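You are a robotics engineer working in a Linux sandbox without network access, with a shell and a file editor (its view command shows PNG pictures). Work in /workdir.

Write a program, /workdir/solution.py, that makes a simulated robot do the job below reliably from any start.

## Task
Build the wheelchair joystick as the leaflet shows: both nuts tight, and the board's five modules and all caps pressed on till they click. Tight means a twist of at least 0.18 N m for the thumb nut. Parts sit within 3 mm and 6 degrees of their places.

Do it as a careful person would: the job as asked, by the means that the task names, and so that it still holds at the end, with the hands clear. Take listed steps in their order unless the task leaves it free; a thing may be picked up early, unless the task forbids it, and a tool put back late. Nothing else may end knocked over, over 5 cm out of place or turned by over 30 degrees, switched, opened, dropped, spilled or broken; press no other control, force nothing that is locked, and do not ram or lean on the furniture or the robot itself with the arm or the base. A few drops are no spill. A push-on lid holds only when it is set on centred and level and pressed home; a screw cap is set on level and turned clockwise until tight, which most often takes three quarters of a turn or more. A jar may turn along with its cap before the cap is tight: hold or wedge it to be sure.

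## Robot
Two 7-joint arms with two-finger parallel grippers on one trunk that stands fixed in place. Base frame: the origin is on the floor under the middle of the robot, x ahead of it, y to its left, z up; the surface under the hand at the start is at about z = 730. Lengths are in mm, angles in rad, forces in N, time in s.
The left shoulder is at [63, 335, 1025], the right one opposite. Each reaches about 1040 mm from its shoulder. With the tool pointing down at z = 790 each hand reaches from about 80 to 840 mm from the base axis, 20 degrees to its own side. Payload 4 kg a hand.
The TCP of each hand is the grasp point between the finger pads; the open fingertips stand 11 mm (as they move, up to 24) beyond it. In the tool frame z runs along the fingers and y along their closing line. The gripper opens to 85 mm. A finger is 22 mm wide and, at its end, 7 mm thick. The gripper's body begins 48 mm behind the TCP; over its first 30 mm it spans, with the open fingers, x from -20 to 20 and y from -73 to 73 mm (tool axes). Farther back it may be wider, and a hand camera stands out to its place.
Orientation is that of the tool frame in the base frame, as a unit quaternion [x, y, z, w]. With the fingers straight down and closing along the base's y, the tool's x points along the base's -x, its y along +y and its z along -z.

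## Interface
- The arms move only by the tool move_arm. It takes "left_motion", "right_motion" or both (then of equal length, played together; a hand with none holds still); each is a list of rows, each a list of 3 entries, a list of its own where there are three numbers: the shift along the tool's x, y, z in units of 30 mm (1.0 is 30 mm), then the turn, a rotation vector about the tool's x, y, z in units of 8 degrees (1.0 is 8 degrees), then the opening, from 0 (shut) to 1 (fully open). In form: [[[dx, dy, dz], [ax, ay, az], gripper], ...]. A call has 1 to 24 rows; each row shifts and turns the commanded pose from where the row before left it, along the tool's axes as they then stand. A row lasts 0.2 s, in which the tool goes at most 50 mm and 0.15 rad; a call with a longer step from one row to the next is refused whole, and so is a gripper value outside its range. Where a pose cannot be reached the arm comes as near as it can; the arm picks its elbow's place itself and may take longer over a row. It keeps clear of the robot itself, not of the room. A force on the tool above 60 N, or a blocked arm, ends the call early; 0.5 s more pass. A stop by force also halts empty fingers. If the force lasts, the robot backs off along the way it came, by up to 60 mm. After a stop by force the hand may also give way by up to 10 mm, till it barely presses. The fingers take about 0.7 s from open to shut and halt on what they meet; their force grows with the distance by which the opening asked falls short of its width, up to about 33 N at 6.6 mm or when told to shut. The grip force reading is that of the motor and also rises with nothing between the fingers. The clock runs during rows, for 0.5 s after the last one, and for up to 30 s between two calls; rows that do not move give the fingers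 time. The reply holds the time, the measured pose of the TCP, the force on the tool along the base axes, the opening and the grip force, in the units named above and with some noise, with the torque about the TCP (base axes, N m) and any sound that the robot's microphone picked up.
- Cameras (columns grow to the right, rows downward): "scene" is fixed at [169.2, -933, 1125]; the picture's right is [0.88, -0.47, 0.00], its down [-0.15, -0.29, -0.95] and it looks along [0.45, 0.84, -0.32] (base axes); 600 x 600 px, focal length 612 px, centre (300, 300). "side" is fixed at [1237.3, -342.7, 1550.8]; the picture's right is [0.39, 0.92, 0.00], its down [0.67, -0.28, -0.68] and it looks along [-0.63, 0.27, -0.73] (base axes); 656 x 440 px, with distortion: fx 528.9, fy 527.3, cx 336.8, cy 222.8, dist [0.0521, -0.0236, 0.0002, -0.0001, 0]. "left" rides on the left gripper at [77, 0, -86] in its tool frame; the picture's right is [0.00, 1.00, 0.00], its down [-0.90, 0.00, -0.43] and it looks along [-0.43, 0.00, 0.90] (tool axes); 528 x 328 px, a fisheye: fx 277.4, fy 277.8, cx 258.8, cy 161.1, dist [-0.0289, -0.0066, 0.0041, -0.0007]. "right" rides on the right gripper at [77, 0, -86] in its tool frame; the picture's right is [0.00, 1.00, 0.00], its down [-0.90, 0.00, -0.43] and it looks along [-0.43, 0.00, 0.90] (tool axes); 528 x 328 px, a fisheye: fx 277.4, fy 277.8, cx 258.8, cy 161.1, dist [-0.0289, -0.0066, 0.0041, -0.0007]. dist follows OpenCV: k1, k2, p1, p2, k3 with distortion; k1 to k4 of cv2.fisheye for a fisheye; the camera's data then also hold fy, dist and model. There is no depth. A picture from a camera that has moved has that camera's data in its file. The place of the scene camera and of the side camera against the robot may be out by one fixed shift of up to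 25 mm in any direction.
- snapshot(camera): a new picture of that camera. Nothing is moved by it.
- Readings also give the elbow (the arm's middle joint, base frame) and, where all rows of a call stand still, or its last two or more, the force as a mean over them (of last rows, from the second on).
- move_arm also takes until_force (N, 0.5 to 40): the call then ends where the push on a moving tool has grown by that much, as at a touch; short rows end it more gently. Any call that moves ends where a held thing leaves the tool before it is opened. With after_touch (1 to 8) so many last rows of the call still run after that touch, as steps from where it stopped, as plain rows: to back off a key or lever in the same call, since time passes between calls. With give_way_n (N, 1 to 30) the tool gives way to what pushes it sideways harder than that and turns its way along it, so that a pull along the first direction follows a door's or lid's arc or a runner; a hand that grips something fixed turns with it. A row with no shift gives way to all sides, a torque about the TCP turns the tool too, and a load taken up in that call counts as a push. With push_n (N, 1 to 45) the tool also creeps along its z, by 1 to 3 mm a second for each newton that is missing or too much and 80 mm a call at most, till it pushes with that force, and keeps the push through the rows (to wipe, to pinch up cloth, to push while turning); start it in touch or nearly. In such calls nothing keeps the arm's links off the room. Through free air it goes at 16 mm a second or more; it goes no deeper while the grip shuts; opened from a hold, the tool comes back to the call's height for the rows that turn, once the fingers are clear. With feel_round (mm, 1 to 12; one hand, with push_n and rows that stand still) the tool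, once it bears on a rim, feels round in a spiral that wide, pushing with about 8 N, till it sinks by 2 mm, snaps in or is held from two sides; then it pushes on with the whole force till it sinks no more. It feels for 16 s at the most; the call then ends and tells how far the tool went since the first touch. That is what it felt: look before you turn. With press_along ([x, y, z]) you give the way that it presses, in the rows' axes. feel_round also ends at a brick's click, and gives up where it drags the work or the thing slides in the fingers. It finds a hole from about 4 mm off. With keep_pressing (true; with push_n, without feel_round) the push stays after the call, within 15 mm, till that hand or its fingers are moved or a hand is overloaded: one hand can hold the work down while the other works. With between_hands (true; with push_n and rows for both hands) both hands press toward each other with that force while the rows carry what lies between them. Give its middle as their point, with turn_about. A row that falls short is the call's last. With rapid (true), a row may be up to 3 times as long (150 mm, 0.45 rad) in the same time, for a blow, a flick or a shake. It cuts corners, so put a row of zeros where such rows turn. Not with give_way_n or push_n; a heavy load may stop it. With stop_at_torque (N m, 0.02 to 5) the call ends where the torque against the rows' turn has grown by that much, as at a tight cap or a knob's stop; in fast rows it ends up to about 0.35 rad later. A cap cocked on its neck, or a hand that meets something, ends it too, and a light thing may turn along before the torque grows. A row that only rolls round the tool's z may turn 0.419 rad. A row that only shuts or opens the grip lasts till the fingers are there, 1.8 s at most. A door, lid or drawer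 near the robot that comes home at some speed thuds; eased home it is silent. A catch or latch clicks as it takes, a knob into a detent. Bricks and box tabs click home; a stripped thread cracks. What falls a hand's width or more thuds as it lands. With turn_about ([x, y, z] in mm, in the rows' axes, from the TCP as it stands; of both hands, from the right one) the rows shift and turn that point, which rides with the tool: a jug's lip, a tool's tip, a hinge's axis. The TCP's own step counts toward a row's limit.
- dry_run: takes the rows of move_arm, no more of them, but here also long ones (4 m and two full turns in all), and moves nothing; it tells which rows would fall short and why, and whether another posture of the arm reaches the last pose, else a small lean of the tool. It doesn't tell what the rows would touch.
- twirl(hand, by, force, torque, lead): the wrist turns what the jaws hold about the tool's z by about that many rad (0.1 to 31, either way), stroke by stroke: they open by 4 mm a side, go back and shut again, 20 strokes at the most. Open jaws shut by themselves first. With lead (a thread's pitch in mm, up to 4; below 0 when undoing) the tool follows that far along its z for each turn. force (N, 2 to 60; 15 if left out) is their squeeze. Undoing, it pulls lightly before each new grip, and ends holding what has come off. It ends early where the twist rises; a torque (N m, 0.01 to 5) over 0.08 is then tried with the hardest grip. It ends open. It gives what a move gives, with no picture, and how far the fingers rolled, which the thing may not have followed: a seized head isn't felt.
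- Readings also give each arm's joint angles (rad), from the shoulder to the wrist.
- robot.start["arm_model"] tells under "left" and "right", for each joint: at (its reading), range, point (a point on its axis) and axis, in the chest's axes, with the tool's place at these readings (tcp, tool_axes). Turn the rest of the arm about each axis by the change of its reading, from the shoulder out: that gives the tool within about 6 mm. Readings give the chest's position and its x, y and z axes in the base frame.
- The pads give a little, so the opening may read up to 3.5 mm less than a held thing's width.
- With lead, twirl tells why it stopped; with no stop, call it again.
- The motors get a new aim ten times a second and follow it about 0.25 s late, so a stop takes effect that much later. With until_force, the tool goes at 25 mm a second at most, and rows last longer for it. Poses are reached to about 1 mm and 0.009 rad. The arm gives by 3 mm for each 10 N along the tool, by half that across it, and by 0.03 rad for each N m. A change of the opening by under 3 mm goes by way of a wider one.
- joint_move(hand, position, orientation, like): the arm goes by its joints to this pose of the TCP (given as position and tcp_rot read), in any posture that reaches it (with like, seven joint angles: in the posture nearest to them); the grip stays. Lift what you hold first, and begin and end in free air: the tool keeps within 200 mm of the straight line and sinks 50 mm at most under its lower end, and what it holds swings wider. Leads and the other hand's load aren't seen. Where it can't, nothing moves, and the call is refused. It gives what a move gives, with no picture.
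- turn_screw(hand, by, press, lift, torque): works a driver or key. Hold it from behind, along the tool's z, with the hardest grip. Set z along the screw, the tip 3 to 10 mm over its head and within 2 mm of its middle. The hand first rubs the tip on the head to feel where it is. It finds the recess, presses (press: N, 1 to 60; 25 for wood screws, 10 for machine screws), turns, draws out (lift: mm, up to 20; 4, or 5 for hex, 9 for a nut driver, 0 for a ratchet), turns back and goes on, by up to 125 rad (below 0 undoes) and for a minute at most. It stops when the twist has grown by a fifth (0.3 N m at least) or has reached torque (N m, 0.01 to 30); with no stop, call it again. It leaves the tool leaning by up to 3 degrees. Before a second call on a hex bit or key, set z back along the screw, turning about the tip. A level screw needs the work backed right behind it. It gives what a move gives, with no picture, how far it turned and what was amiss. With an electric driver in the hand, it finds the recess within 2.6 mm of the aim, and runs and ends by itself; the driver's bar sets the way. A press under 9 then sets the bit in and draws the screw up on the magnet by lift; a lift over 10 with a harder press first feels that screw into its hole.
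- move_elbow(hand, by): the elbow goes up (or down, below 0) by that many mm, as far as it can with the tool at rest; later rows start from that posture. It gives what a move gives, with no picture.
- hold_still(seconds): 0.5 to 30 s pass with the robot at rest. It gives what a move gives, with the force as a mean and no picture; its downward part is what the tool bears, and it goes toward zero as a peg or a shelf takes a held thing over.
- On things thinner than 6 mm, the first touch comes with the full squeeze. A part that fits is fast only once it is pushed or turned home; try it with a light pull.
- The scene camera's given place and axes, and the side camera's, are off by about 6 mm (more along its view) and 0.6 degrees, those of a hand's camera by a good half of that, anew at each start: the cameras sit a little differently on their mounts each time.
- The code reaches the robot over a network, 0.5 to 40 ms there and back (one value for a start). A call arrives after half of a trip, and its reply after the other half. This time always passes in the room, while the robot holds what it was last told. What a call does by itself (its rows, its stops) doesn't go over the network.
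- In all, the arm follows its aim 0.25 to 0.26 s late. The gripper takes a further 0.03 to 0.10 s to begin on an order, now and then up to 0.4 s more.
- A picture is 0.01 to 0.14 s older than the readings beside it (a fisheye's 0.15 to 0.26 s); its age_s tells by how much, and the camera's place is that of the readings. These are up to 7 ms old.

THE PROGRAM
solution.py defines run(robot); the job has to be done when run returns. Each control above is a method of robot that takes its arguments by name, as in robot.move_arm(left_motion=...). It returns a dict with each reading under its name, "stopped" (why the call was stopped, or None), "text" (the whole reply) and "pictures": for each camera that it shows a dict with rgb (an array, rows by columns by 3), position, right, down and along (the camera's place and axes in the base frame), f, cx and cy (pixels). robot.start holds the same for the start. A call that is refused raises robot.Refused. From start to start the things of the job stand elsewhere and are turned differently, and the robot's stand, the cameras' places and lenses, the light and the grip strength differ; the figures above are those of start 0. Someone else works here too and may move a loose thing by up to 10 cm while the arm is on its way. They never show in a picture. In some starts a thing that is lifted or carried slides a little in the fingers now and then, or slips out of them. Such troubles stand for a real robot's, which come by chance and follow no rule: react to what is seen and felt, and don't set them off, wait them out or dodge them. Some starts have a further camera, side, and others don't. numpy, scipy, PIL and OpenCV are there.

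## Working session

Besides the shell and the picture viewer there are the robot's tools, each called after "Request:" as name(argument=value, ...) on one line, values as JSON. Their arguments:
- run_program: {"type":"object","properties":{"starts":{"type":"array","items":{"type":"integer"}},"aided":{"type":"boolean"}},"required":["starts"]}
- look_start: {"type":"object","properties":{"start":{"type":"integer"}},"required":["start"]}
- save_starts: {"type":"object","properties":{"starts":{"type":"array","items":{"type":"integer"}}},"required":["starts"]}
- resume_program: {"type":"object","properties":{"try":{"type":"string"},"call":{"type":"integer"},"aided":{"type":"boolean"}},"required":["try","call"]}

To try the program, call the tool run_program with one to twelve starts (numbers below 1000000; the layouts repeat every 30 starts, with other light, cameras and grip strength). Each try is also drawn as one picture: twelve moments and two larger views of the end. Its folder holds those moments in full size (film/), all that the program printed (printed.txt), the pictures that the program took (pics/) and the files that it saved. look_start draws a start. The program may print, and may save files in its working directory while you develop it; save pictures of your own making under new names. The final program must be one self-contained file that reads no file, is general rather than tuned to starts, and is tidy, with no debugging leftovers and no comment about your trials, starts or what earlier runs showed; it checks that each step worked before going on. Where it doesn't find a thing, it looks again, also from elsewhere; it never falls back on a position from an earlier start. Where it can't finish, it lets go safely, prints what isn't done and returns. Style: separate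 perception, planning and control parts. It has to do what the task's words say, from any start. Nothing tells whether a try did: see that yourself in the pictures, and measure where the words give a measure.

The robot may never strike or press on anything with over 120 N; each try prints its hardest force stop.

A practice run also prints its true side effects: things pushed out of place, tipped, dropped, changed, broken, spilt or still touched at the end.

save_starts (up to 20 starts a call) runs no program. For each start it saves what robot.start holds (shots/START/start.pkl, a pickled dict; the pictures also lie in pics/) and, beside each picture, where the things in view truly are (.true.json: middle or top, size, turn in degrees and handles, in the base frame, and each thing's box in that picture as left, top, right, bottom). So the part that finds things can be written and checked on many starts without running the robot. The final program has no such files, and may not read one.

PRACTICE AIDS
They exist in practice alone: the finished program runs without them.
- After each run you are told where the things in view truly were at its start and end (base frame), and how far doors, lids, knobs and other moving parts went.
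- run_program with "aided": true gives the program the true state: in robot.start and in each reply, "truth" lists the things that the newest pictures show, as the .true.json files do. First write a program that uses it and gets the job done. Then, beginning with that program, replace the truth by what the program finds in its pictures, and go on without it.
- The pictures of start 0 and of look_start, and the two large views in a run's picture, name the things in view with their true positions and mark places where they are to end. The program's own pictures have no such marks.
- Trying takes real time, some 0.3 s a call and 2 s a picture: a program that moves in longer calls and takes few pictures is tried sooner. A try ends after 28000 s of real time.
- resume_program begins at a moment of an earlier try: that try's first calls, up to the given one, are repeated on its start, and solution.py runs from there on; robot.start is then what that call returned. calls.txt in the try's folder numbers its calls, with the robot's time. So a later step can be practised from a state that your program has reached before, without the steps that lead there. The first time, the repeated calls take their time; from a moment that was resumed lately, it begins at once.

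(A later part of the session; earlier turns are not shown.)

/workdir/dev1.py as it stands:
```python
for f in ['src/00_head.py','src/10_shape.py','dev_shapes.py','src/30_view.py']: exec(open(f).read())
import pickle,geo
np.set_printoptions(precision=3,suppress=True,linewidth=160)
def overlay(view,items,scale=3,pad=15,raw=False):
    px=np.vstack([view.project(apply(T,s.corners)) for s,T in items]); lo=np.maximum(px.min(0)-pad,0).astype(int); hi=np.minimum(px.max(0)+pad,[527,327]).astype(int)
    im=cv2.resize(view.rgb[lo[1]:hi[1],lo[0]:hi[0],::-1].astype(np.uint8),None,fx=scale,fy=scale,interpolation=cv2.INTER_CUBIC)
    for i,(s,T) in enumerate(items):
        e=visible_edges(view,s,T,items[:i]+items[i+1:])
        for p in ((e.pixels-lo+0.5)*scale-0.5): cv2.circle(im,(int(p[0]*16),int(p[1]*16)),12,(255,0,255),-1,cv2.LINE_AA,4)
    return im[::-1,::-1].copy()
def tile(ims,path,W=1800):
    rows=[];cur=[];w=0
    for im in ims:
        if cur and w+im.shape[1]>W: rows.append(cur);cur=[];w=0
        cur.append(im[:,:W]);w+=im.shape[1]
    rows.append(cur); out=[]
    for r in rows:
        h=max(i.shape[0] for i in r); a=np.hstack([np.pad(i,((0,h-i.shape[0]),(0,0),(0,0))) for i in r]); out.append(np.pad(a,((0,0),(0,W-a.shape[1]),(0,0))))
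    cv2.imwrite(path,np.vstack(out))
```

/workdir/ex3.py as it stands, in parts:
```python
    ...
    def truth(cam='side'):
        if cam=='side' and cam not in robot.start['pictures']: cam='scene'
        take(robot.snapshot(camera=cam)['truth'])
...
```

```bash
cd /workdir && cat src/20_parts.py src/30_view.py
```

```text
# ======================================================================================
# The parts of the joystick, the other things on the table, and the robot's hand
# ======================================================================================

TABLE_TOP = np.array([200.0, 194.0, 174.0])
STEEL, GREY, DARK, BLACK = (205, 207, 208), (140, 142, 148), (82, 84, 90), (58, 58, 60)
WHITE, LABEL, HOLE, SHADE = (232, 232, 226), (225, 228, 232), (28, 27, 25), (62, 60, 54)
RED, ORANGE, YELLOW, BRASS = (200, 62, 58), (222, 122, 66), (240, 205, 72), (220, 180, 85)
GREEN, LACQUER, LIGHT_GREEN = (72, 165, 98), (66, 122, 82), (140, 190, 155)
BLUE, WOOD = (70, 105, 192), (192, 145, 102)

STICK_X, STUD_X, BOARD_X = -55.0, 102.0, 32.0
CAP_PLACES = {"blue": (36, 15, BLUE), "red": (64, 15, RED), "green": (36, -15, GREEN), "yellow": (64, -15, YELLOW)}


def span(size, middle=0.0):
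    return middle - size / 2, middle + size / 2


def base_shape():
    shape = Shape().box(span(239.6), span(59.6), (2, 10), STEEL)
    shape.frame(span(37.4, STICK_X), span(37.4), (10, 18.5), 2.7, BLACK)
    for x in (-STUD_X, STUD_X):
        shape.turned(x, 0, [(6.8, 10), (6.8, 43.3), (4, 43.3), (4, 59), (2.8, 61), (0, 61)], STEEL)
    for x in (-23, 85):
        for y in (-16.4, 16.4):
            shape.turned(x, y, [(4.3, 10), (4.3, 17.8), (0, 17.8)], BRASS)
        shape.turned(x, -16.4, [(1.9, 17.8), (1.9, 25), (0, 25)], STEEL)
    return shape


def board_shape():
    shape = Shape().box(span(122), span(46), (0, 2.5), LACQUER)
    for x, length, width, colour in ((-36, 23, 33, BLACK), (-10, 17.1, 25.1, BLUE), (36, 9.1, 22, RED),
                                     (51.5, 9.1, 19.1, WHITE)):
        shape.frame(span(length, x), span(width), (2.5, 7.6), 2.2, colour)
    return shape.turned(15, 0, [(12.8, 2.5), (12.8, 7.6), (10.6, 6.1), (10.6, 2.5)], YELLOW)


def cover_shape():
    shape = Shape().box(span(239.6), span(59.6), (0, 37), DARK).label(span(26, -4), span(36), 37, SHADE)
    shape.spot(STICK_X, 0, 15, 37, SHADE).spot(-STUD_X, 0, 4.7, 37, HOLE).spot(STUD_X, 0, 4.7, 37, HOLE)
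    for x, y, _ in CAP_PLACES.values():
        shape.turned(x, y, [(2.9, 37), (2.9, 43.5), (2, 45), (0, 45)], WHITE)
    return shape


def stick_shape():
    return Shape().box(span(35.7), span(35.7), (0, 21), GREY).turned(
        0, 0, [(5, 21), (5, 70), (3.4, 70), (3.4, 92), (2, 94), (0, 94)], STEEL)


def module_shape(size, colour, label, label_colour=LABEL):
    return Shape().box(span(size[0]), span(size[1]), (0, size[2]), colour).label(
        span(label[0]), span(label[1]), size[2], label_colour)


def handle_shape():
    shape = Shape().box(span(26), span(85), (0, 12), ORANGE).spot(0, 0, 4, 12, (80, 35, 18))
    for y in (-38, 38):
        shape.box(span(26), span(9, y), (12, 36), ORANGE)
    return shape


def round_shape(profile, colour, hole=0.0, hole_colour=HOLE):
    shape = Shape().turned(0, 0, profile + [(hole, profile[-1][1])], colour)
    return shape.spot(0, 0, hole, profile[-1][1], hole_colour) if hole else shape


def nut_shape():
    return Shape().turned(0, 0, [(12.7, 0), (12.7, 13.6), (7, 13.6)], BLACK).turned(
        0, 0, [(7, 13.6), (4.7, 13.6)], BRASS).spot(0, 0, 4.7, 13.6, HOLE)


def rest_shape():
    """The wooden rest on which the circuit board lies at first."""
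    shape = Shape().box(span(67), span(12), (0, 7), WOOD)
    for x in (-39, 39):
        shape.box(span(11, x), span(70), (0, 14), WOOD)
    return shape


@dataclass(eq=False)
class Thing:
    """Something in the room. Its pose is where it is believed to be, or None if unknown."""
    name: str
    shape: Shape
    period: float = 2 * math.pi     # the turn after which it looks the same; 0 if it is round
    pose: np.ndarray = None

    def __post_init__(self):
        self.shape.finish()


@dataclass(eq=False)
class Part(Thing):
    """A part of the joystick, with the way in which it is gripped and fitted."""
    seat: np.ndarray = None         # its place in the frame of the base
    carrier: str = "base"           # the part onto which it goes
    entry: float = 0.0              # how far above its seat it begins to go onto the carrier
    width: float = 0.0              # its size between the fingers
    grip: tuple = (0.0, 2.0)        # x and z of the fingertips in its own frame
    across: float = 0.0             # the yaw of the tool in the frame of the base, or that plus pi
    clicks: bool = False
    floor: float = 0.0              # how far above the table it lies at first
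    fitted: bool = False


def make_parts():
    """The parts in the order of the leaflet."""
    half, quarter = math.pi, math.pi / 2
    parts = [
        Part("base", base_shape(), seat=pose(), width=60, grip=(0, 2.5)),
        Part("stick unit", stick_shape(), quarter, seat=pose(STICK_X, 0, 10.2), entry=9, width=10, grip=(0, 30)),
        Part("centring cone", round_shape([(12, 0), (12, 8.7), (9, 12.7)], WHITE, 5.5, (90, 88, 80)), 0,
             seat=pose(STICK_X, 0, 32), carrier="stick unit", entry=72.5, width=23.5),
        Part("circuit board", board_shape(), seat=pose(BOARD_X, 0, 18.2), entry=8, width=46, grip=(0, -4), floor=14)]
    for name, shape, period, x, width, grip in (
            ("buzzer", round_shape([(9.9, 0), (9.9, 15.8)], YELLOW, 1.7), 0, 15, 20, (0, 7.5)),
            ("fuse", module_shape((7.7, 20.6, 19), RED, (4.8, 12.7)), half, 36, 21, (0, 8)),
            ("radio module", module_shape((7.7, 17.7, 20.7), WHITE, (4.8, 11)), half, 51.5, 18, (3, 8)),
            ("display", module_shape((21.8, 31.8, 28), BLACK, (11.7, 24.6), LIGHT_GREEN), half, -36, 32, (0, 12)),
            ("relay", module_shape((15.8, 23.7, 18.7), BLUE, (9.8, 14.4)), half, -10, 24, (0, 8))):
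        parts.append(Part(name, shape, period, seat=pose(BOARD_X + x, 0, 21.1), carrier="circuit board", entry=5.5,
                          width=width, grip=grip, clicks=True))
    parts.append(Part("cover", cover_shape(), seat=pose(0, 0, 10.4), entry=19, width=60, grip=(5, 17)))
    for name, x in (("first thumb nut", STUD_X), ("second thumb nut", -STUD_X)):
        parts.append(Part(name, nut_shape(), 0, seat=pose(x, 0, 47.5), carrier="cover", entry=14, width=25.5))
    for name, (x, y, colour) in CAP_PLACES.items():
        parts.append(Part(name + " cap", round_shape([(8.9, 0), (8.9, 12), (7.5, 14)], colour), 0,
                          seat=pose(x, y, 48.5), carrier="cover", entry=7.5, width=18, clicks=True))
    on_stick = dict(carrier="stick unit")
    return parts + [
        Part("gaiter", round_shape([(24, 0), (24, 3), (18, 3), (8.5, 31)], BLACK, 5.7, (12, 12, 12)), 0,
             seat=pose(STICK_X, 0, 47.6), entry=57, width=36, grip=(0, 4.2), **on_stick),
        Part("gaiter ring", Shape().turned(0, 0, [(27, 0), (27, 11), (20, 11), (20, 0)], STEEL), 0,
             seat=pose(STICK_X, 0, 50.7), entry=8, width=54, **on_stick),
        Part("handle", handle_shape(), half, seat=pose(STICK_X, 0, 80.6), entry=24, width=26, across=quarter,
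             **on_stick),
        Part("handle cap", round_shape([(9.8, 0), (9.8, 15.7), (8.3, 18)], BLACK), 0, seat=pose(STICK_X, 0, 93.3),
             entry=11.5, width=20, grip=(0, 4), across=quarter, clicks=True, **on_stick)]


def finger_tip(opening):
    """How far the fingertips stand beyond the TCP; their links swing on an arc."""
    return math.sqrt(57.15 ** 2 - (opening / 2 - 4.9) ** 2) - 32.4


@lru_cache(maxsize=None)
def hand_shape(opening, margin=0.0):
    """The fingers, their links and the palm in the tool frame, grown by margin."""
    shape, half, tip = Shape(), opening / 2, finger_tip(opening)
    pieces = [(11, half, half + 7.5, tip - 14, tip), (11, half, half + 12, tip - 37, tip - 14),
              (14, half + 8, half + 22, tip - 46, tip - 32), (20, half - 2, half + 20, tip - 52, tip - 37),
              (14, half + 8, half + 32, tip - 58, tip - 42), (20, 0, half / 2 + 52, -95, -48)]
    for depth, inner, outer, back, front in pieces:
        for side in (-1, 1):
            shape.box(span(2 * (depth + margin)), sorted((side * (inner - margin), side * (outer + margin))),
                      (back - margin, front + margin), BLACK)
    return shape.finish()
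# ======================================================================================
# Perception: pictures, and what a scene of shapes would look like in them
# ======================================================================================

CAMERA_PLACE = np.array([77.0, 0.0, -86.0])
CAMERA_AXES = np.array([[0, -0.9026, -0.4305], [1, 0, 0], [0, -0.4305, 0.9026]])


class Mount:
    """Where a hand camera sits on its tool; refined by calibration."""

    def __init__(self):
        self.pose = np.eye(4)
        self.pose[:3, :3], self.pose[:3, 3] = Rotation.from_matrix(CAMERA_AXES).as_matrix(), CAMERA_PLACE


class View:
    """One picture of a hand camera, with the pose and the opening of its tool."""

    def __init__(self, picture, position, opening, mount):
        self.rgb = picture["rgb"].astype(np.float32)
        self.focal = np.array([picture["f"], picture["fy"]])
        self.centre = np.array([picture["cx"], picture["cy"]])
        self.distortion = np.array(picture["dist"], float)
        axes = np.column_stack([picture["right"], picture["down"], picture["along"]])
        self.tool = np.eye(4)
        self.tool[:3, :3] = Rotation.from_matrix(axes @ CAMERA_AXES.T).as_matrix()
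        self.tool[:3, 3] = position
        self.opening, self.mount = opening, mount

    @property
    def pose(self):
        return self.tool @ self.mount.pose

    @property
    def eye(self):
        return self.pose[:3, 3]

    def _bend(self, angle):
        return angle * np.polyval(np.r_[self.distortion[::-1], 1.0], angle * angle)

    def pixels(self, local):
        """Pixels of points that are given in the camera's own frame."""
        across = np.hypot(local[..., 0], local[..., 1]) + 1e-9
        scale = self._bend(np.minimum(np.arctan2(across, local[..., 2]), 1.5)) / across
        return local[..., :2] * scale[..., None] * self.focal + self.centre

    def project(self, points):
        return self.pixels(apply(inverse(self.pose), points))

    def rays(self, pixels):
        plane = (np.asarray(pixels, float) - self.centre) / self.focal
        bent = np.linalg.norm(plane, axis=-1, keepdims=True) + 1e-9
        angles = np.linspace(0, 1.5, 300)
        angle = np.interp(bent, self._bend(angles), angles)
        return np.concatenate([plane / bent * np.sin(angle), np.cos(angle)], -1) @ self.pose[:3, :3].T

    def at_height(self, pixels, z):
        rays = self.rays(pixels)
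        return self.eye + rays * ((z - self.eye[2]) / np.minimum(rays[..., 2:], -1e-3))

    def holds(self, pixels, margin=4):
        """Whether pixels lie in the picture and inside the lens's dark corners."""
        rows, columns = self.rgb.shape[:2]
        u, v = pixels[..., 0], pixels[..., 1]
        return ((u >= margin) & (u < columns - 1 - margin) & (v >= margin) & (v < rows - 1 - margin)
                & (np.linalg.norm(pixels - self.centre, axis=-1) < 272 - margin))

    def sample(self, pixels, image=None):
        image = self.rgb if image is None else image
        grid = np.ascontiguousarray(pixels, np.float32).reshape(len(pixels), -1, 2)
        values = cv2.remap(image, grid, None, cv2.INTER_CUBIC, borderMode=cv2.BORDER_REPLICATE)
        return values.reshape(pixels.shape[:-1] + image.shape[2:])

    def fingers(self):
        return hand_shape(round(self.opening), 2.5), self.tool


def render(scene, eye, rays):
    """Distance, colour and index into scene (a list of shape and pose; -1: table) along rays."""
    depth = np.where(rays[:, 2] < -1e-3, (TABLE - eye[2]) / np.minimum(rays[:, 2], -1e-3), 1e5) + 0.01
    colour, owner = np.tile(TABLE_TOP, (len(rays), 1)), np.full(len(rays), -1)
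    for index, (shape, T) in enumerate(scene):
        towards = apply(T, shape.middle) - eye
        near = np.flatnonzero(towards @ towards - (rays @ towards) ** 2 < shape.radius ** 2)
        if len(near):
            distance, paint, normal = shape.trace(apply(inverse(T), eye), rays[near] @ T[:3, :3])
            first = distance < depth[near]
            light = 0.58 + 0.42 * (normal[first] @ T[2, :3])
            hit = near[first]
            depth[hit], colour[hit], owner[hit] = distance[first], paint[first] * light[:, None], index
    return depth, colour, owner


@dataclass
class Edges:
    """Visible edge points of a shape in one view, and where the picture has them."""
    view: View
    points: np.ndarray
    normals: np.ndarray
    contrast: np.ndarray
    pixels: np.ndarray
    weights: np.ndarray = None


def visible_edges(view, shape, T, others=()):
    """The edges of shape at T that view should show, with the change of colour across each."""
    eye = view.eye
    points, tangents = shape.edges(apply(inverse(T), eye))
    world = apply(T, points)
    pixels = view.project(world)
    along = view.project(world + 0.1 * tangents @ T[:3, :3].T) - pixels
    distance = np.linalg.norm(world - eye, axis=1)
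    seen = view.holds(pixels) & (np.linalg.norm(along, axis=1) * distance > 0.03 * view.focal[0])
    points, pixels, distance = points[seen], pixels[seen], distance[seen]
    normals = unit(along[seen]) @ np.array([[0.0, 1.0], [-1.0, 0.0]])
    steps = np.array([-0.15, 0.15, -1.2, 1.2, -3.0, 3.0])[:, None, None]
    rays = view.rays((pixels + steps * normals).reshape(-1, 2))
    depth, colour, owner = render([(shape, T), view.fingers(), *others], eye, rays)
    depth, colour, owner = depth.reshape(6, -1), colour.reshape(6, -1, 3), owner.reshape(6, -1)
    own = (np.abs(depth[:2] - distance) < 1.5) & (owner[:2] == 0)
    contrast = (colour[1] - colour[0] + colour[3] - colour[2]) / 2
    stepped = np.abs(depth[0] - depth[1]) > 3
    keep = own.any(0) & (depth[:2].min(0) > distance - 1.5) & (owner != 1).all(0)
    keep &= stepped | (np.linalg.norm(colour[1] - colour[0], axis=1) > 4)
    return Edges(view, points[keep], normals[keep], contrast[keep], pixels[keep])


def edge_strength(gradient, contrast):
    """How well colour gradients (points, ..., 3) agree with the expected contrasts (points, 3)."""
    shape = (len(contrast),) + (1,) * (gradient.ndim - 2)
    trust = np.clip((np.linalg.norm(contrast, axis=1) - 25) / 50, 0, 0.85).reshape(shape)
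    signed = (gradient * unit(contrast).reshape(shape + (3,))).sum(-1)
    return trust * np.maximum(signed, 0) + (1 - trust) * np.linalg.norm(gradient, axis=-1) * np.where(
        signed < 0, 1 - trust, 1)


def snap_edges(edges, reach):
    """Moves each edge point to the best matching edge of the picture within reach pixels."""
    steps = np.arange(-reach - 1, reach + 1.01, 0.5)
    normals = edges.normals[:, None, None]
    sideways = normals[..., ::-1] * [1, -1] * np.array([-1.0, 0.0, 1.0])[:, None]
    profile = edges.view.sample(edges.pixels[:, None, None] + normals * steps[:, None, None] + sideways).mean(2)
    strength = edge_strength(profile[:, 2:] - profile[:, :-2], edges.contrast)
    left, mid, right = strength[:, :-2], strength[:, 1:-1], strength[:, 2:]
    offsets = steps[2:-2]
    merit = np.where((mid > left) & (mid >= right), np.sqrt(mid) * np.exp(-0.5 * (offsets / reach) ** 2), 0)
    best = np.arange(len(merit)), merit.argmax(1)
    curvature = np.minimum(left[best] - 2 * mid[best] + right[best], -1e-6)
    offset = offsets[best[1]] + 0.25 * np.clip((left[best] - right[best]) / curvature, -1, 1)
    weights = np.where(merit[best] > 0, np.clip((mid[best] - 2.5) / 18, 0, 1), 0)
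    return Edges(edges.view, edges.points, edges.normals, edges.contrast,
                 edges.pixels + offset[:, None] * edges.normals, weights)


def edge_errors(edges, camera_from_shape):
    return ((edges.view.pixels(apply(camera_from_shape, edges.points)) - edges.pixels) * edges.normals).sum(1)


def robust_solve(errors, weights, spread, scale, start=None, rounds=4):
    """Parameters that make errors(parameters) small; spread is how far each may be from zero."""
    x = np.zeros(len(spread)) if start is None else start.copy()
    here = errors(x)
    steps = np.minimum(spread, 1.0) * 1e-3
    slope = np.column_stack([(errors(x + d) - here) / h for d, h in zip(np.diag(steps), steps)])
    for _ in range(rounds):
        trust = weights / (1 + (here / scale) ** 2) ** 2
        normal = slope.T @ (slope * trust[:, None]) + np.diag(1 / spread ** 2)
        x -= np.linalg.solve(normal, slope.T @ (trust * here) + x / spread ** 2)
        here = errors(x)
    return x, here
```

```bash
cd /workdir && cat dev.py exlib2.py
```

```text
import glob as _g
for f in sorted(_g.glob('/workdir/src/*.py')): exec(compile(open(f).read(),f,'exec'))
import pickle,geo,time,sys
np.set_printoptions(precision=3,suppress=True,linewidth=160)
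_s=open('/workdir/dev1.py').read(); exec(_s[_s.index('def overlay'):])
NAMES={'joystick base':'base','joystick cover':'cover','plug-in fuse':'fuse','stick gaiter':'gaiter','goalpost handle':'handle'}
def tpose(t): return pose(*t['centre'][:2],t['foot_top_z'][0],np.radians(t['yaw']))
def allpx(v): 
    U,V=np.meshgrid(np.arange(528.),np.arange(328.)); return np.stack([U,V],-1)
def draw(v,scene):
    px=allpx(v); d,c,o=render(scene,v.eye,v.rays(px.reshape(-1,2))); return c.reshape(328,528,3),o.reshape(328,528)
import pickle,time
SHOULDER={'left':np.array([63,335,1025.]),'right':np.array([63,-335,1025.])}
FLIP=np.diag([-1.,1,-1,1])
def tool_pose(position,yaw,tilt=(0,0,0)):
    return rigid(position,tilt)@pose(yaw=yaw)@FLIP
def tool_angles(T):
    axis=np.cross(-UP,T[:3,2]); tilt=unit(axis)*math.atan2(np.linalg.norm(axis),-T[2,2])
    return yaw_of(rigid(turn=-tilt)@T@FLIP),tilt
def wrist_from_shoulder(hand,T): return T[:3,3]-310*T[:3,2]-SHOULDER[hand]
def roll_of(hand,T):
    w=wrist_from_shoulder(hand,T); return (tool_angles(T)[0]-math.atan2(w[1],w[0]))%(2*math.pi)
class Arm:
    def __init__(s,robot,hand,st):
        s.r=robot; s.h=hand; s.st=st; s.g=1.0; s.aim=s.pose
    def get(s,k): return np.array(s.st['last'][s.h+'_'+k],float)
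    @property
    def pose(s):
        T=np.eye(4); T[:3,:3]=Rotation.from_quat(s.get('tcp_rot')).as_matrix(); T[:3,3]=s.get('position'); return T
    def rows(s,targets,step):
        out=[]; q=s.get('joint angles')[6]; roll=math.pi+(q if s.h=='right' else -q); here=s.aim
        for T in targets:
            (y0,t0),(y1,t1)=tool_angles(here),tool_angles(T)
            a0,a1=[math.atan2(*wrist_from_shoulder(s.h,X)[1::-1]) for X in (here,T)]
            want=roll_of(s.h,T)-roll+a1-a0
            dy=want+wrap(y1-y0-want); roll+=dy-(a1-a0)
            p0,p1=here[:3,3],T[:3,3]
            n=max(1,math.ceil(max(np.linalg.norm(p1-p0)/step,(abs(dy)+np.linalg.norm(t1-t0))/0.145)))
            for k in range(1,n+1):
                N=tool_pose(p0+(p1-p0)*k/n,y0+dy*k/n,t0+(t1-t0)*k/n); D=inverse(here)@N; here=N
                out.append([(D[:3,3]/30).tolist(),(np.degrees(turn_of(D))/8).tolist(),float(s.g)])
        s.aim=here; return out
    def run(s,rows,**kw):
        for i in range(0,len(rows),24):
            r=s.st['last']=s.r.move_arm(**{s.h+'_motion':rows[i:i+24]},**kw)
            if r['stopped']: break
        return r
    def go(s,*targets,g=None,step=45,hold=0,**kw):
        if g is not None: s.g=g
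        r=s.run(s.rows(targets,step)+[[[0,0,0],[0,0,0],float(s.g)]]*hold,**kw)
        D=inverse(s.aim)@s.pose
        if r['stopped']: s.aim=s.pose
        elif np.linalg.norm(D[:3,3])>6 or np.linalg.norm(turn_of(D))>0.03: print('SHORT',D[:3,3].round(1)); s.aim=s.pose
        elif hold and not kw: s.aim=s.aim@rigid(D[:3,3]*0.6,turn_of(D)*0.6)
        return r
    def hop(s,T,z,**kw):
        a=s.aim.copy(); a[2,3]=max(z,a[2,3]); b=T.copy(); b[2,3]=max(z,b[2,3]); return s.go(a,b,T,**kw)
    def snap(s,name=''):
        c=dict(s.r.snapshot(camera=s.h)['pictures'][s.h]); c.update(tcp=s.get('position'),R=s.pose[:3,:3],hand=s.h,width=float(s.get('gripper_width')),name=name,q=s.get('joint angles'))
        o='left' if s.h=='right' else 'right'; c['other']=(s.st['last'][o+'_position'],s.st['last'][o+'_tcp_rot'],s.st['last'][o+'_gripper_width']); return c
def looking(c,yaw,inc,dist):
    d=np.array([math.cos(yaw),math.sin(yaw),0])
    T=tool_pose([0,0,0],yaw,np.cross(-UP,d)*(inc-math.radians(25.5)))
    C=T@Mount().pose
    return shifted(T,np.array(c)-C[:3,2]*dist-C[:3,3])
```

```bash
cd /workdir && cat dev1.py ex3.py t1.py t2.py t5.py geo.py show.py | head -300; cat ex2.py
```

```text
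for f in ['src/00_head.py','src/10_shape.py','dev_shapes.py','src/30_view.py']: exec(open(f).read())
import pickle,geo
np.set_printoptions(precision=3,suppress=True,linewidth=160)
def overlay(view,items,scale=3,pad=15,raw=False):
    px=np.vstack([view.project(apply(T,s.corners)) for s,T in items]); lo=np.maximum(px.min(0)-pad,0).astype(int); hi=np.minimum(px.max(0)+pad,[527,327]).astype(int)
    im=cv2.resize(view.rgb[lo[1]:hi[1],lo[0]:hi[0],::-1].astype(np.uint8),None,fx=scale,fy=scale,interpolation=cv2.INTER_CUBIC)
    for i,(s,T) in enumerate(items):
        e=visible_edges(view,s,T,items[:i]+items[i+1:])
        for p in ((e.pixels-lo+0.5)*scale-0.5): cv2.circle(im,(int(p[0]*16),int(p[1]*16)),12,(255,0,255),-1,cv2.LINE_AA,4)
    return im[::-1,::-1].copy()
def tile(ims,path,W=1800):
    rows=[];cur=[];w=0
    for im in ims:
        if cur and w+im.shape[1]>W: rows.append(cur);cur=[];w=0
        cur.append(im[:,:W]);w+=im.shape[1]
    rows.append(cur); out=[]
    for r in rows:
        h=max(i.shape[0] for i in r); a=np.hstack([np.pad(i,((0,h-i.shape[0]),(0,0),(0,0))) for i in r]); out.append(np.pad(a,((0,0),(0,W-a.shape[1]),(0,0))))
    cv2.imwrite(path,np.vstack(out))
rad=math.radians
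def run(robot):
    import os
    VAR={'41':'A','71':'B','101':'C','131':'D'}[os.getcwd().split('start')[-1]]
    OFF={'A':0,'B':0,'C':1.5,'D':3}[VAR]
    st={'last':robot.start}
    A={'left':Arm(robot,'left',st),'right':Arm(robot,'right',st)}
    TR={}
    def truth(cam='side'):
        if cam=='side' and cam not in robot.start['pictures']: cam='scene'
        take(robot.snapshot(camera=cam)['truth'])
    def take(ts):
        for t in ts:
            n=t['name']
            if n in('thumb nut','key cap'): continue
            TR[n]=t
        st['truth']=ts
    def near(name,c): return min([t for t in st['truth'] if t['name']==name],key=lambda t:np.hypot(t['centre'][0]-c[0],t['centre'][1]-c[1]))
    def tpose(t): return pose(*t['centre'][:2],t['foot_top_z'][0],rad(t['yaw']))
    def tp(n): return tpose(TR[n])
    def say(tag,a,r=None):
        r=r or st['last']; extra=[l for l in r['text'].split('\n') if not l.startswith(('left','right','t:','chest','truth','stopped in'))]
        print('  ',tag,'z',round(a.pose[2,3]-730,1),'F',a.get('wrist_force'),'M',a.get('wrist_torque'),'w',a.get('gripper_width'),'|',(r['stopped'] or '')[:60],[e[:200] for e in extra if len(e)<600],flush=True)
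    pics=[]
    def snap(a,name):
        r=robot.snapshot(camera=a.h); c=dict(r['pictures'][a.h]); c.update(tcp=a.get('position'),hand=a.h,width=float(a.get('gripper_width')),name=name,q=a.get('joint angles'),truth=r['truth']); pics.append(c); take(r['truth']); pickle.dump(pics,open('pics.pkl','wb'))
    def park(h): A[h].hop(tool_pose([420,(380 if h=='left' else -380),980],rad(120 if h=='left' else -120)),950)
    def best(h,Ts): return min(Ts,key=lambda T:abs(roll_of(h,T)-math.pi))
    def pick(h,n,P,gz,w,ys,off=(0,0),c=None,tilt=0):
        a=A[h]; o='left' if h=='right' else 'right'
        if abs(A[o].pose[1,3])<370: park(o)
        G=best(h,[P@tool_pose([off[0],off[1],gz],rad(y)) for y in ys])
        a.hop(shifted(G,[0,0,50]),900,g=min(1,(w+16)/85),hold=3); snap(a,'before '+n)
        try:
            P2=tpose(near(n,P[:2,3])); d=P2[:3,3]-P[:3,3]; P=shifted(P,d); G=shifted(G,d)
        except ValueError: print('not in truth')
        a.go(shifted(G,[0,0,45]),G,step=15,hold=3)
        rel=inverse(a.pose)@P
        a.go(g=0,hold=2); say('grip '+n,a); snap(a,'held0 '+n); a.go(shifted(G,[0,0,40]),step=15)
        return rel
    def place(h,n,rel,Ps,w,above,top,push=(),off=None):
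        off=OFF if off is None else off
        a=A[h]; T0=best(h,[P@inverse(rel) for P in Ps]); T=shifted(T0,B()[:3,:3]@[off*0.8,off*0.6,0])
        a.hop(shifted(T,[0,0,above]),T[2,3]+top,hold=3); a.go(shifted(T,[0,0,above]),hold=3); print('   want %.1f err'%(T[2,3]-730),(a.pose-T0)[:2,3].round(1)); snap(a,'held1 '+n)
        if above>20: a.go(shifted(T,[0,0,12]),step=4,until_force=2.5); say('coarse',a)
        if above<=20 or not st['last']['stopped']: a.go(shifted(T,[0,0,-3]),step=1.2,until_force=2); say('touch',a)
        for k in range(3):
            if a.pose[2,3]-T[2,3]<2.5 or VAR in'AB': break
            if VAR=='C': a.go(hold=12,push_n=6,give_way_n=1.5)
            else: a.go(hold=2,push_n=8,feel_round=5)
            a.aim=a.pose; say('seek',a); print('   err',(a.pose-T0)[:2,3].round(1),np.degrees(turn_of(inverse(T0)@a.pose)).round(1))
        for f in push:
            a.go(hold=6,push_n=f); a.aim=a.pose; say('push %d'%f,a)
            if 'snap' in st['last']['text']:
                a.go(hold=3); say('hold',a)
                if VAR=='B':
                    for k in range(8):
                        a.go(shifted(a.aim,[0,0,1]),hold=3,until_force=39); say('pull',a)
                        if 'pop' in st['last']['text']:
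                            a.go(shifted(T,[0,0,-1]),step=1.2,until_force=2); a.go(hold=6,push_n=f+3); a.aim=a.pose; say('again',a); break
                    else: a.go(shifted(a.aim,[0,0,-6]),step=1,until_force=30); say('back',a)
                break
        return T
    def release(h,n,w,up):
        a=A[h]; a.go(g=min(1,(w+6)/85),hold=2); say('open',a); a.aim=a.pose; a.go(shifted(a.aim,[0,0,up]),step=20,hold=3); say('up',a); snap(a,'after '+n)
        try: t=near(n,a.pose[:2,3]); D=inverse(B())@tpose(t); print('   ->',n,D[:3,3].round(1),round(np.degrees(yaw_of(D))),'tilt',t['tilt'],'base',TR['joystick base']['centre'],TR['joystick base']['yaw'],'stick',TR['stick unit']['tilt'])
        except ValueError: pass
    take(robot.start['truth'])
    B=lambda:tp('joystick base')
    if VAR=='A':
        rel=pick('left','joystick base',B(),25,60,(0,180),(10,0)); place('left','joystick base',rel,[pose(520,150,730,rad(55))],60,10,30); release('left','joystick base',66,130)
        for n,h,gz,w,hs in(('radio module','left',30,18,(10,25,50)),('relay','left',30,24,(50,110)),('handle cap','right',28,20,(25,50,110)),('stick unit','left',55,10,(20,50,110))):
            for H in hs:
                if TR[n]['tilt']>5: break
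                P=tp(n); rel=pick(h,n,P,gz,w,(0,180)); a=A[h]; a.go(shifted(P@inverse(rel),[0,0,H]),hold=1); a.go(g=(w+8)/85,hold=4); say('drop %d'%H,a); a.go(shifted(a.aim,[0,0,90]),hold=3); snap(a,'dropped '+n); print('   ',P[:2,3],TR[n])
        return
    def job(h,n,gz,w,ys,local,syms,above,top,push=(),off=(0,0),up=100):
        print(n,'t',st['last']['t'])
        rel=pick(h,n,tp(n),gz,w,ys,off); place(h,n,rel,[B()@pose(*local,rad(s)) for s in syms],w,above,top,push); release(h,n,w,up)
    job('left','stick unit',55,10,(0,90,180,270),(-55,0,10),(0,90,180,270),15,80)
    job('right','centring cone',26,24,(0,90,180,270),(-55,0,31),(0,90,180,270),80,90)
    job('left','circuit board',17.5,46,(0,180),(32,0,18),(0,),15,110)
    PU=(4,6,8,10,12,15,20)
    for n,gz,w,x in(('buzzer',33,20,15),('plug-in fuse',34,21,36),('radio module',35,18,51.5),('display',37,32,-36),('relay',34,24,-10)):
        if VAR!='B' and n in('display',): continue
        if n=='radio module': job('left',n,gz,w,(0,180),(32+x,0,20.5),(0,),12,110,PU,(4,0))
        else: job('left',n,gz,w,(0,180),(32+x,0,20.5),(0,180),12,110,PU)
    job('left','joystick cover',38,60,(0,180),(0,0,10),(0,),100,110)
    def roll(a,by,n,g): return [[[0,0,0],[0,0,math.degrees(by/n)/8],g]]*n
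    still=lambda g,n=1:[[[0,0,0],[0,0,0],g]]*n
    for x,c in(((102,(488,-122)),(-102,(295,-208))) if VAR=='B' else ((-102,(295,-208)),) if VAR=='D' else ()):
        print('nut',x,'t',st['last']['t']); n='thumb nut'
        rel=pick('right',n,pose(*c,730),26,26,(0,90,180,270)); a=A['right']
        T=best('right',[B()@tool_pose([x,0,55.5+26],rad(y)) for y in (0,180)])
        place('right',n,rel,[T@rel],26,10,100,off=0)
        O,C=33/85,23/85; S=1.8
        a.go(g=O,hold=1); a.go(shifted(T,[0,0,-6]),hold=3); a.run(roll(a,-S/2,3,O))
        for k in range(40):
            r=a.run(still(C)+roll(a,S,5,C),stop_at_torque=0.1); say('stroke %d'%k,a)
            if r['stopped']: break
            a.run(still(O)+roll(a,-S,5,O))
        a.g=O; a.aim=a.pose; a.go(hold=2); a.go(shifted(T,[0,0,-6])@rigid(turn=(0,0,-S/2)),hold=3); a.go(g=0,hold=2); y0=tool_angles(a.pose)[0]
        for k in range(45):
            r=a.run(roll(a,0.04,1,0.)+still(0.,3)); say('tight %.3f'%(y0-tool_angles(a.pose)[0]),a)
            if k==0: print(r.keys(),r['text'])
            if abs(a.get('wrist_torque')[2])>(0.3 if VAR=='B' else 1.2): break
        a.aim=a.pose; release('right',n,28,100)
    for col,c,loc,h in(('blue',(451,-180),(36,15),'right'),('green',(557,-344),(36,-15),'right'),('red',(379,175),(64,15),'left'),('yellow',(372,222),(64,-15),'left'))[:4 if VAR=='B' else 2]:
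        print(col,'t',st['last']['t']); n='key cap'
        rel=pick(h,n,pose(*c,730),26,18,(90,270) if h=='right' else (100,280))
        T=best(h,[B()@tool_pose([*loc,48.5+26],rad(y)) for y in (0,180)])
        place(h,n,rel,[T@rel],18,12,110,PU); release(h,n,16,100)
    def roundjob(h,n,gz,w,z,above,push,ys=(0,180)):
        print(n,'t',st['last']['t']); rel=pick(h,n,tp(n),gz,w,(0,90,180,270))
        T=best(h,[B()@tool_pose([-55,0,z+gz],rad(y)) for y in ys]); place(h,n,rel,[T@rel],w,above,above+10,push); release(h,n,w,100)
    roundjob('right','stick gaiter',24,48,47,62,(4,8))
    roundjob('right','gaiter ring',23,54,50,60,(4,8,12,16))
    job('right','goalpost handle',26,26,(90,270),(-55,0,80),(0,180),30,60,push=(4,8,12))
    roundjob('right','handle cap',30,20,92,18,PU,(90,270))
    park('right'); park('left')
exec(open('dev1.py').read())
pics=pickle.load(open('runs/006_start9/pics.pkl','rb'))
M={h:Mount() for h in HANDS}
off=np.mean([p['tcp']-(p['position']-p['R']@CAMERA_PLACE) for p in pics],0); print(off)
V=[]
for p in pics:
    v=View(p,p['tcp'],p['width'],M[p['hand']]); v.tool[:3,3]=p['position']-v.tool[:3,:3]@CAMERA_PLACE+off; v.name=p['name']; v.hand=p['hand']; V.append(v)
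T={t['name']:pose(*t['centre'][:2],t['foot_top_z'][0],np.radians(t['yaw'])) for t in geo.truth(9)}
T['thumb nut']=pose(629,105,730); T['cap']=pose(466,-139,730)
S={n:make(n) for n in PAR}
def calib(h,names,reaches):
  for reach in reaches:
    E=[]
    for n in names:
        for v in V:
            if v.hand==h and np.linalg.norm(v.eye-T[n][:3,3])<260:
                e=visible_edges(v,S[n],T[n])
                if len(e.points)>15: E.append((n,snap_edges(e,reach)))
    def err(x):
        m=M[h].pose@rigid(x[:3],x[3:6]); P={n:T[n]@pose(x[6+3*i],x[7+3*i],0,x[8+3*i]) for i,n in enumerate(names)}
        return np.concatenate([edge_errors(e,inverse(e.view.tool@m)@P[n]) for n,e in E])
    w=np.concatenate([e.weights for n,e in E])
    x,r=robust_solve(err,w,np.array([10]*3+[.03]*3+[5,5,.1]*len(names)),reach/2.5)
    M[h].pose=M[h].pose@rigid(x[:3],x[3:6])
    for i,n in enumerate(names): T[n]=T[n]@pose(x[6+3*i],x[7+3*i],0,x[8+3*i])
    d=inverse(Mount().pose)@M[h].pose
    print(h,reach,len(r),np.median(abs(r[w>0.3])),d[:3,3],np.degrees(turn_of(d)))
if __name__=='__main__':
  calib('left',['joystick base','joystick cover','relay','plug-in fuse','buzzer','display','stick unit','circuit board'],[10,10,8,8,6,6,4,4,3,3])
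  calib('right',['stick gaiter','gaiter ring','handle cap','goalpost handle','cap'],[10,10,8,8,6,6,4,4,3,3])
  for n in T: print(n,T[n][:3,3],np.degrees(yaw_of(T[n])))
  pickle.dump(({h:M[h].pose for h in M},T),open('tmp/cal.pkl','wb'))
  tile([overlay(V[i],[(S[V[i].name],T[V[i].name])],s) for i,s in((3,3.5),(16,4),(24,3),(9,3),(15,3))],'tmp/a.png')
exec(open('t1.py').read().split("if __name__")[0])
m,T=pickle.load(open('tmp/cal.pkl','rb'))
for h in m: M[h].pose=m[h]
from scipy.spatial import cKDTree
P={n:dict(PAR[n][1]) for n in PAR}
def fit(n,reach,fixed=()):
    h='right' if n in('stick gaiter','gaiter ring','handle cap','goalpost handle','cap') else 'left'
    S[n]=make(n,**P[n]); E=[]
    for v in V:
        if v.hand==h and np.linalg.norm(v.eye-T[n][:3,3])<235:
            e=visible_edges(v,S[n],T[n])
            if len(e.points)>15:
                eye=apply(inverse(T[n]),v.eye); idx=cKDTree(S[n].edges(eye)[0]).query(e.points)[1]
                E.append((snap_edges(e,reach),eye,idx))
    keys=[k for k in P[n] if k not in fixed]
    base=[S[n].edges(eye)[0] for e,eye,idx in E]
    D=[]
    for k in keys:
        for d in(1e-4,-1e-4):
            s=make(n,**{**P[n],k:P[n][k]+d}); pts=[s.edges(eye)[0] for e,eye,idx in E]
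            if all(len(a)==len(b) and abs(a-b).max()<0.01 for a,b in zip(pts,base)): break
        else: pts=base
        D.append([((a-b)/d)[idx] for a,b,(e,eye,idx) in zip(pts,base,E)])
    D=[np.array([d[i] for d in D]) for i in range(len(E))]
    def err(x):
        Tn=T[n]@pose(x[0],x[1],0,x[2])
        return np.concatenate([((e.view.project(apply(Tn,e.points+np.tensordot(x[3:],d,1)))-e.pixels)*e.normals).sum(1) for (e,eye,idx),d in zip(E,D)])
    w=np.concatenate([e.weights for e,_,_ in E])
    x,r=robust_solve(err,w,np.array([5,5,.1]+[1.0]*len(keys)),reach/2.5)
    T[n]=T[n]@pose(x[0],x[1],0,x[2])
    for k,d in zip(keys,x[3:]): P[n][k]+=d
    S[n]=make(n,**P[n])
    return len(E),np.median(abs(r[w>0.3]))
for it,reach in enumerate([5,4,3,2,2]):
    for n in PAR:
        for k in range(2): q=fit(n,reach)
        if it==4: print(n,q,{k:round(float(v),2) for k,v in P[n].items()},T[n][:2,3])
    calib('left',['joystick base','joystick cover','relay','plug-in fuse','buzzer','display','stick unit','circuit board'],[reach])
    calib('right',['stick gaiter','gaiter ring','handle cap','goalpost handle','cap'],[reach])
pickle.dump(({h:M[h].pose for h in M},T,P),open('tmp/cal2.pkl','wb'))
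exec(open('dev1.py').read())
pics=pickle.load(open('runs/008_start13/pics.pkl','rb'))[:28]
M={h:Mount() for h in HANDS}
V=[]
for p in pics:
    v=View(p,p['tcp'],p['width'],M[p['hand']]); v.name=p['name']; v.hand=p['hand']; V.append(v)
V=[v for v in V if not v.name.startswith('held')]
print(np.std([v.eye-p['position'] for v,p in zip(V,pics)],0),np.mean([v.eye-p['position'] for v,p in zip(V,pics)],0))
T={t['name']:pose(*t['centre'][:2],t['foot_top_z'][0],np.radians(t['yaw'])) for t in geo.truth(13)}
S={n:make(n) for n in PAR}
src=open('t1.py').read(); exec(src[src.index('def calib'):src.index('if __name')])
src=open('t2.py').read(); exec(src[src.index('from scipy'):src.index('for it,')])
names=['joystick base','joystick cover','circuit board']
if __name__=='__main__':
  calib('left',names,[10,10,8,6,4,3])
  for it,reach in enumerate([3,3,2,2,1.5]):
    for n in names:
        for k in range(2): q=fit(n,reach)
        if it==4: print(n,q,{k:round(float(v),2) for k,v in P[n].items()},T[n][:2,3])
    calib('left',names,[reach])
  pickle.dump(({h:M[h].pose for h in M},T,P),open('tmp/cal3.pkl','wb'))
  for v in V:
    n=v.name; Tn=T[n]
    for reach in(2,1.5):
        e=snap_edges(visible_edges(v,S[n],Tn),reach)
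        x,r=robust_solve(lambda x:edge_errors(e,inverse(v.pose)@Tn@pose(x[0],x[1],0,x[2])),e.weights,np.array([5,5,.1]),0.6)
        Tn=Tn@pose(x[0],x[1],0,x[2])
    D=inverse(T[n])@Tn; print(n,D[:2,3],round(np.degrees(yaw_of(D)),2),np.median(abs(r)).round(2))
  tile([overlay(V[i],[(S[V[i].name],T[V[i].name])],s,5) for i,s in((1,4),(7,4),(12,4),(14,4))],'tmp/a.png',1700)
import numpy as np, cv2, json, pickle, glob
def rays(cam, uv):
    uv=np.asarray(uv,float).reshape(-1,1,2)
    K=np.array([[cam['f'],0,cam['cx']],[0,cam.get('fy',cam['f']),cam['cy']],[0,0,1]])
    m=cam.get('model')
    if m=='fisheye': n=cv2.fisheye.undistortPoints(uv,K,np.array(cam['dist'],float))
    elif m: n=cv2.undistortPoints(uv,K,np.array(cam['dist'],float))
    else: n=cv2.undistortPoints(uv,K,None)
    n=n.reshape(-1,2)
    R=np.array([cam['right'],cam['down'],cam['along']])
    d=np.c_[n,np.ones(len(n))]@R
    return d/np.linalg.norm(d,axis=1,keepdims=True)
def onz(cam,uv,z):
    d=rays(cam,uv); p=np.array(cam['position'])
    return p+d*((z-p[2])/d[:,2])[:,None]
def proj(cam,P):
    P=np.asarray(P,float); sh=P.shape[:-1]; P=P.reshape(-1,3)
    R=np.array([cam['right'],cam['down'],cam['along']])
    q=(P-np.array(cam['position']))@R.T
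    m=cam.get('model')
    if m=='fisheye':
        r=np.hypot(q[:,0],q[:,1])+1e-12; th=np.arctan2(r,q[:,2]); k=cam['dist']; t2=th*th
        td=th*(1+t2*(k[0]+t2*(k[1]+t2*(k[2]+t2*k[3]))))
        x=q[:,0]*td/r; y=q[:,1]*td/r
    else:
        x=q[:,0]/q[:,2]; y=q[:,1]/q[:,2]
        if m:
            k1,k2,p1,p2,k3=cam['dist']; r2=x*x+y*y; s=1+r2*(k1+r2*(k2+r2*k3))
            x,y=x*s+2*p1*x*y+p2*(r2+2*x*x), y*s+p1*(r2+2*y*y)+2*p2*x*y
    return np.stack([cam['f']*x+cam['cx'],cam.get('fy',cam['f'])*y+cam['cy']],-1).reshape(*sh,2)
def tri(cams,uvs):
    A=np.zeros((3,3));b=np.zeros(3)
    for c,uv in zip(cams,uvs):
        d=rays(c,uv)[0]; M=np.eye(3)-np.outer(d,d); A+=M; b+=M@np.array(c['position'])
    return np.linalg.solve(A,b)
def start(s): return pickle.load(open(f'/workdir/shots/{s}/start.pkl','rb'))
def truth(s):
    th={}
    for f in glob.glob(f'/workdir/shots/{s}/pics/*.true.json'):
        for t in json.load(open(f))['things']: th[(t['name'],tuple(t['centre']))]=t
    return [th[k] for k in sorted(th)]
import sys,pickle,cv2,numpy as np
exec(open('dev1.py').read())
pics=pickle.load(open(sys.argv[1]+'/pics.pkl','rb'))
ims=[]
for i,p in enumerate(pics):
    if any(k in p['name'] for k in sys.argv[2].split(',')):
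        im=p['rgb'][::-1,::-1,::-1].copy()
        if len(sys.argv)>3:
            x0,y0,x1,y1,s=map(int,sys.argv[3].split(',')); im=cv2.resize(im[y0:y1,x0:x1],None,fx=s,fy=s,interpolation=cv2.INTER_CUBIC)
        cv2.putText(im,'%d %s'%(i,p['name']),(5,im.shape[0]-8),0,0.55,(0,0,255),2); ims.append(im)
tile(ims,'tmp/a.png',1600)
rad=math.radians
def run(robot):
    import os
    t0=time.time()
    st={'last':robot.start}
    A={'left':Arm(robot,'left',st),'right':Arm(robot,'right',st)}
    pics=[]; TR={}
    def snap(a,name):
        r=robot.snapshot(camera=a.h); c=dict(r['pictures'][a.h]); c.update(tcp=a.get('position'),hand=a.h,width=float(a.get('gripper_width')),name=name,q=a.get('joint angles'),truth=r['truth']); pics.append(c)
    def P(h,x,y): s=1 if h=='left' else -1; return tool_pose([x,s*y,1060],rad(90*s))
    for h,spots in(('right',[(540,420)]),('left',[(520,-40),(580,190),(540,420)]),('right',[(580,190),(520,-40)])):
        for x,y in spots:
            A[h].hop(P(h,x,y),1040,hold=3); snap(A[h],'over'); print(h,A[h].get('joint angles'))
    pickle.dump(pics,open('pics.pkl','wb')); print('wall',t0,time.time())
```

View /workdir/start0/pics/000_side.png

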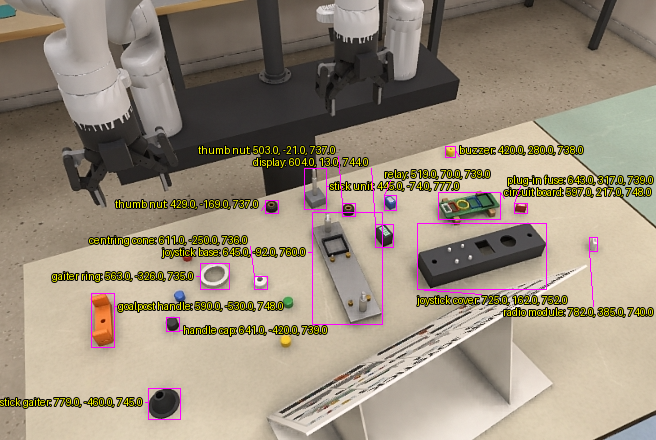

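```bash
cd /workdir && cat > t10.py <<'E'
exec(open('dev.py').read())
import json
for s in range(30):
    t=geo.truth(s); d={x['name']:x for x in t}
    b=d['joystick base']; 
    far=[(x['name'][:6],int(x['centre'][0]),int(x['centre'][1])) for x in t if min(np.hypot(x['centre'][0]-63,x['centre'][1]-335),np.hypot(x['centre'][0]-63,x['centre'][1]+335))>690]
    print(s,len(t),'base',b['centre'][:2],b['yaw'],'far',far)
print(geo.truth(0)[0]); print(set(x['name'] for s in range(30) for x in geo.truth(s)))
E
python3 t10.py; python3 show.py runs/010_start33 over
```

```text
0 16 base [645.0, -92.0] -4.0 far [('radio ', 782, 385), ('stick ', 779, -460)]
1 16 base [614.0, -35.0] -97.0 far [('buzzer', 878, 90), ('centri', 726, -107), ('thumb ', 739, -33)]
2 16 base [650.0, -119.0] -93.0 far [('centri', 728, -80), ('radio ', 741, 100)]
3 16 base [654.0, -46.0] -92.0 far [('gaiter', 762, -70), ('goalpo', 863, -379), ('joysti', 824, 221), ('thumb ', 784, -546)]
4 16 base [583.0, -76.0] 59.0 far [('goalpo', 875, -296), ('handle', 753, 8), ('joysti', 841, 285), ('stick ', 762, -279)]
5 16 base [503.0, 45.0] -109.0 far [('buzzer', 789, 280), ('radio ', 735, 87), ('thumb ', 744, -77)]
6 16 base [515.0, -170.0] -82.0 far [('relay', 746, 162)]
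7 16 base [618.0, -103.0] -79.0 far [('radio ', 904, 215), ('thumb ', 732, -58), ('thumb ', 735, -155)]
8 16 base [506.0, -24.0] -90.0 far [('goalpo', 814, -354), ('stick ', 676, 4)]
9 16 base [450.0, 65.0] 124.0 far []
10 16 base [583.0, 61.0] 95.0 far [('handle', 740, -40)]
11 16 base [443.0, 77.0] 10.0 far []
12 16 base [543.0, -17.0] 113.0 far []
13 16 base [492.0, 12.0] -82.0 far []
14 16 base [459.0, 4.0] -90.0 far []
15 16 base [562.0, -78.0] 10.0 far [('handle', 770, -403)]
16 16 base [422.0, -101.0] 172.0 far []
17 16 base [678.0, -178.0] 9.0 far [('handle', 773, -394), ('joysti', 751, 149)]
18 16 base [743.0, 30.0] 57.0 far [('goalpo', 805, -427), ('joysti', 743, 30), ('joysti', 809, 305)]
19 16 base [466.0, 79.0] 6.0 far []
20 16 base [414.0, -137.0] 26.0 far []
21 16 base [613.0, 98.0] -85.0 far [('displa', 753, 509), ('relay', 813, 301), ('stick ', 774, 66)]
22 16 base [634.0, -74.0] -91.0 far [('joysti', 772, 139), ('radio ', 702, 72), ('thumb ', 810, -362)]
23 16 base [564.0, 22.0] -88.0 far [('stick ', 756, 374)]
24 16 base [504.0, 110.0] 43.0 far [('displa', 741, 521), ('radio ', 755, 125), ('stick ', 719, -68)]
25 16 base [574.0, 18.0] -90.0 far []
26 16 base [513.0, 29.0] -7.0 far []
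27 16 base [604.0, 98.0] 4.0 far [('centri', 765, 149), ('gaiter', 844, -332), ('joysti', 841, 393)]
28 16 base [515.0, -60.0] -90.0 far []
29 16 base [518.0, -36.0] 100.0 far [('relay', 707, 53)]
{'name': 'buzzer', 'centre': [420.0, 280.0, 738.0], 'size': [20.0, 20.0, 16.0], 'yaw': 16.0, 'tilt': 0, 'foot_top_z': [730.0, 746.0], 'box': [447, 75, 465, 93]}
{'stick unit', 'joystick base', 'centring cone', 'stick gaiter', 'display', 'joystick cover', 'radio module', 'thumb nut', 'gaiter ring', 'plug-in fuse', 'goalpost handle', 'circuit board', 'relay', 'handle cap', 'buzzer'}
```

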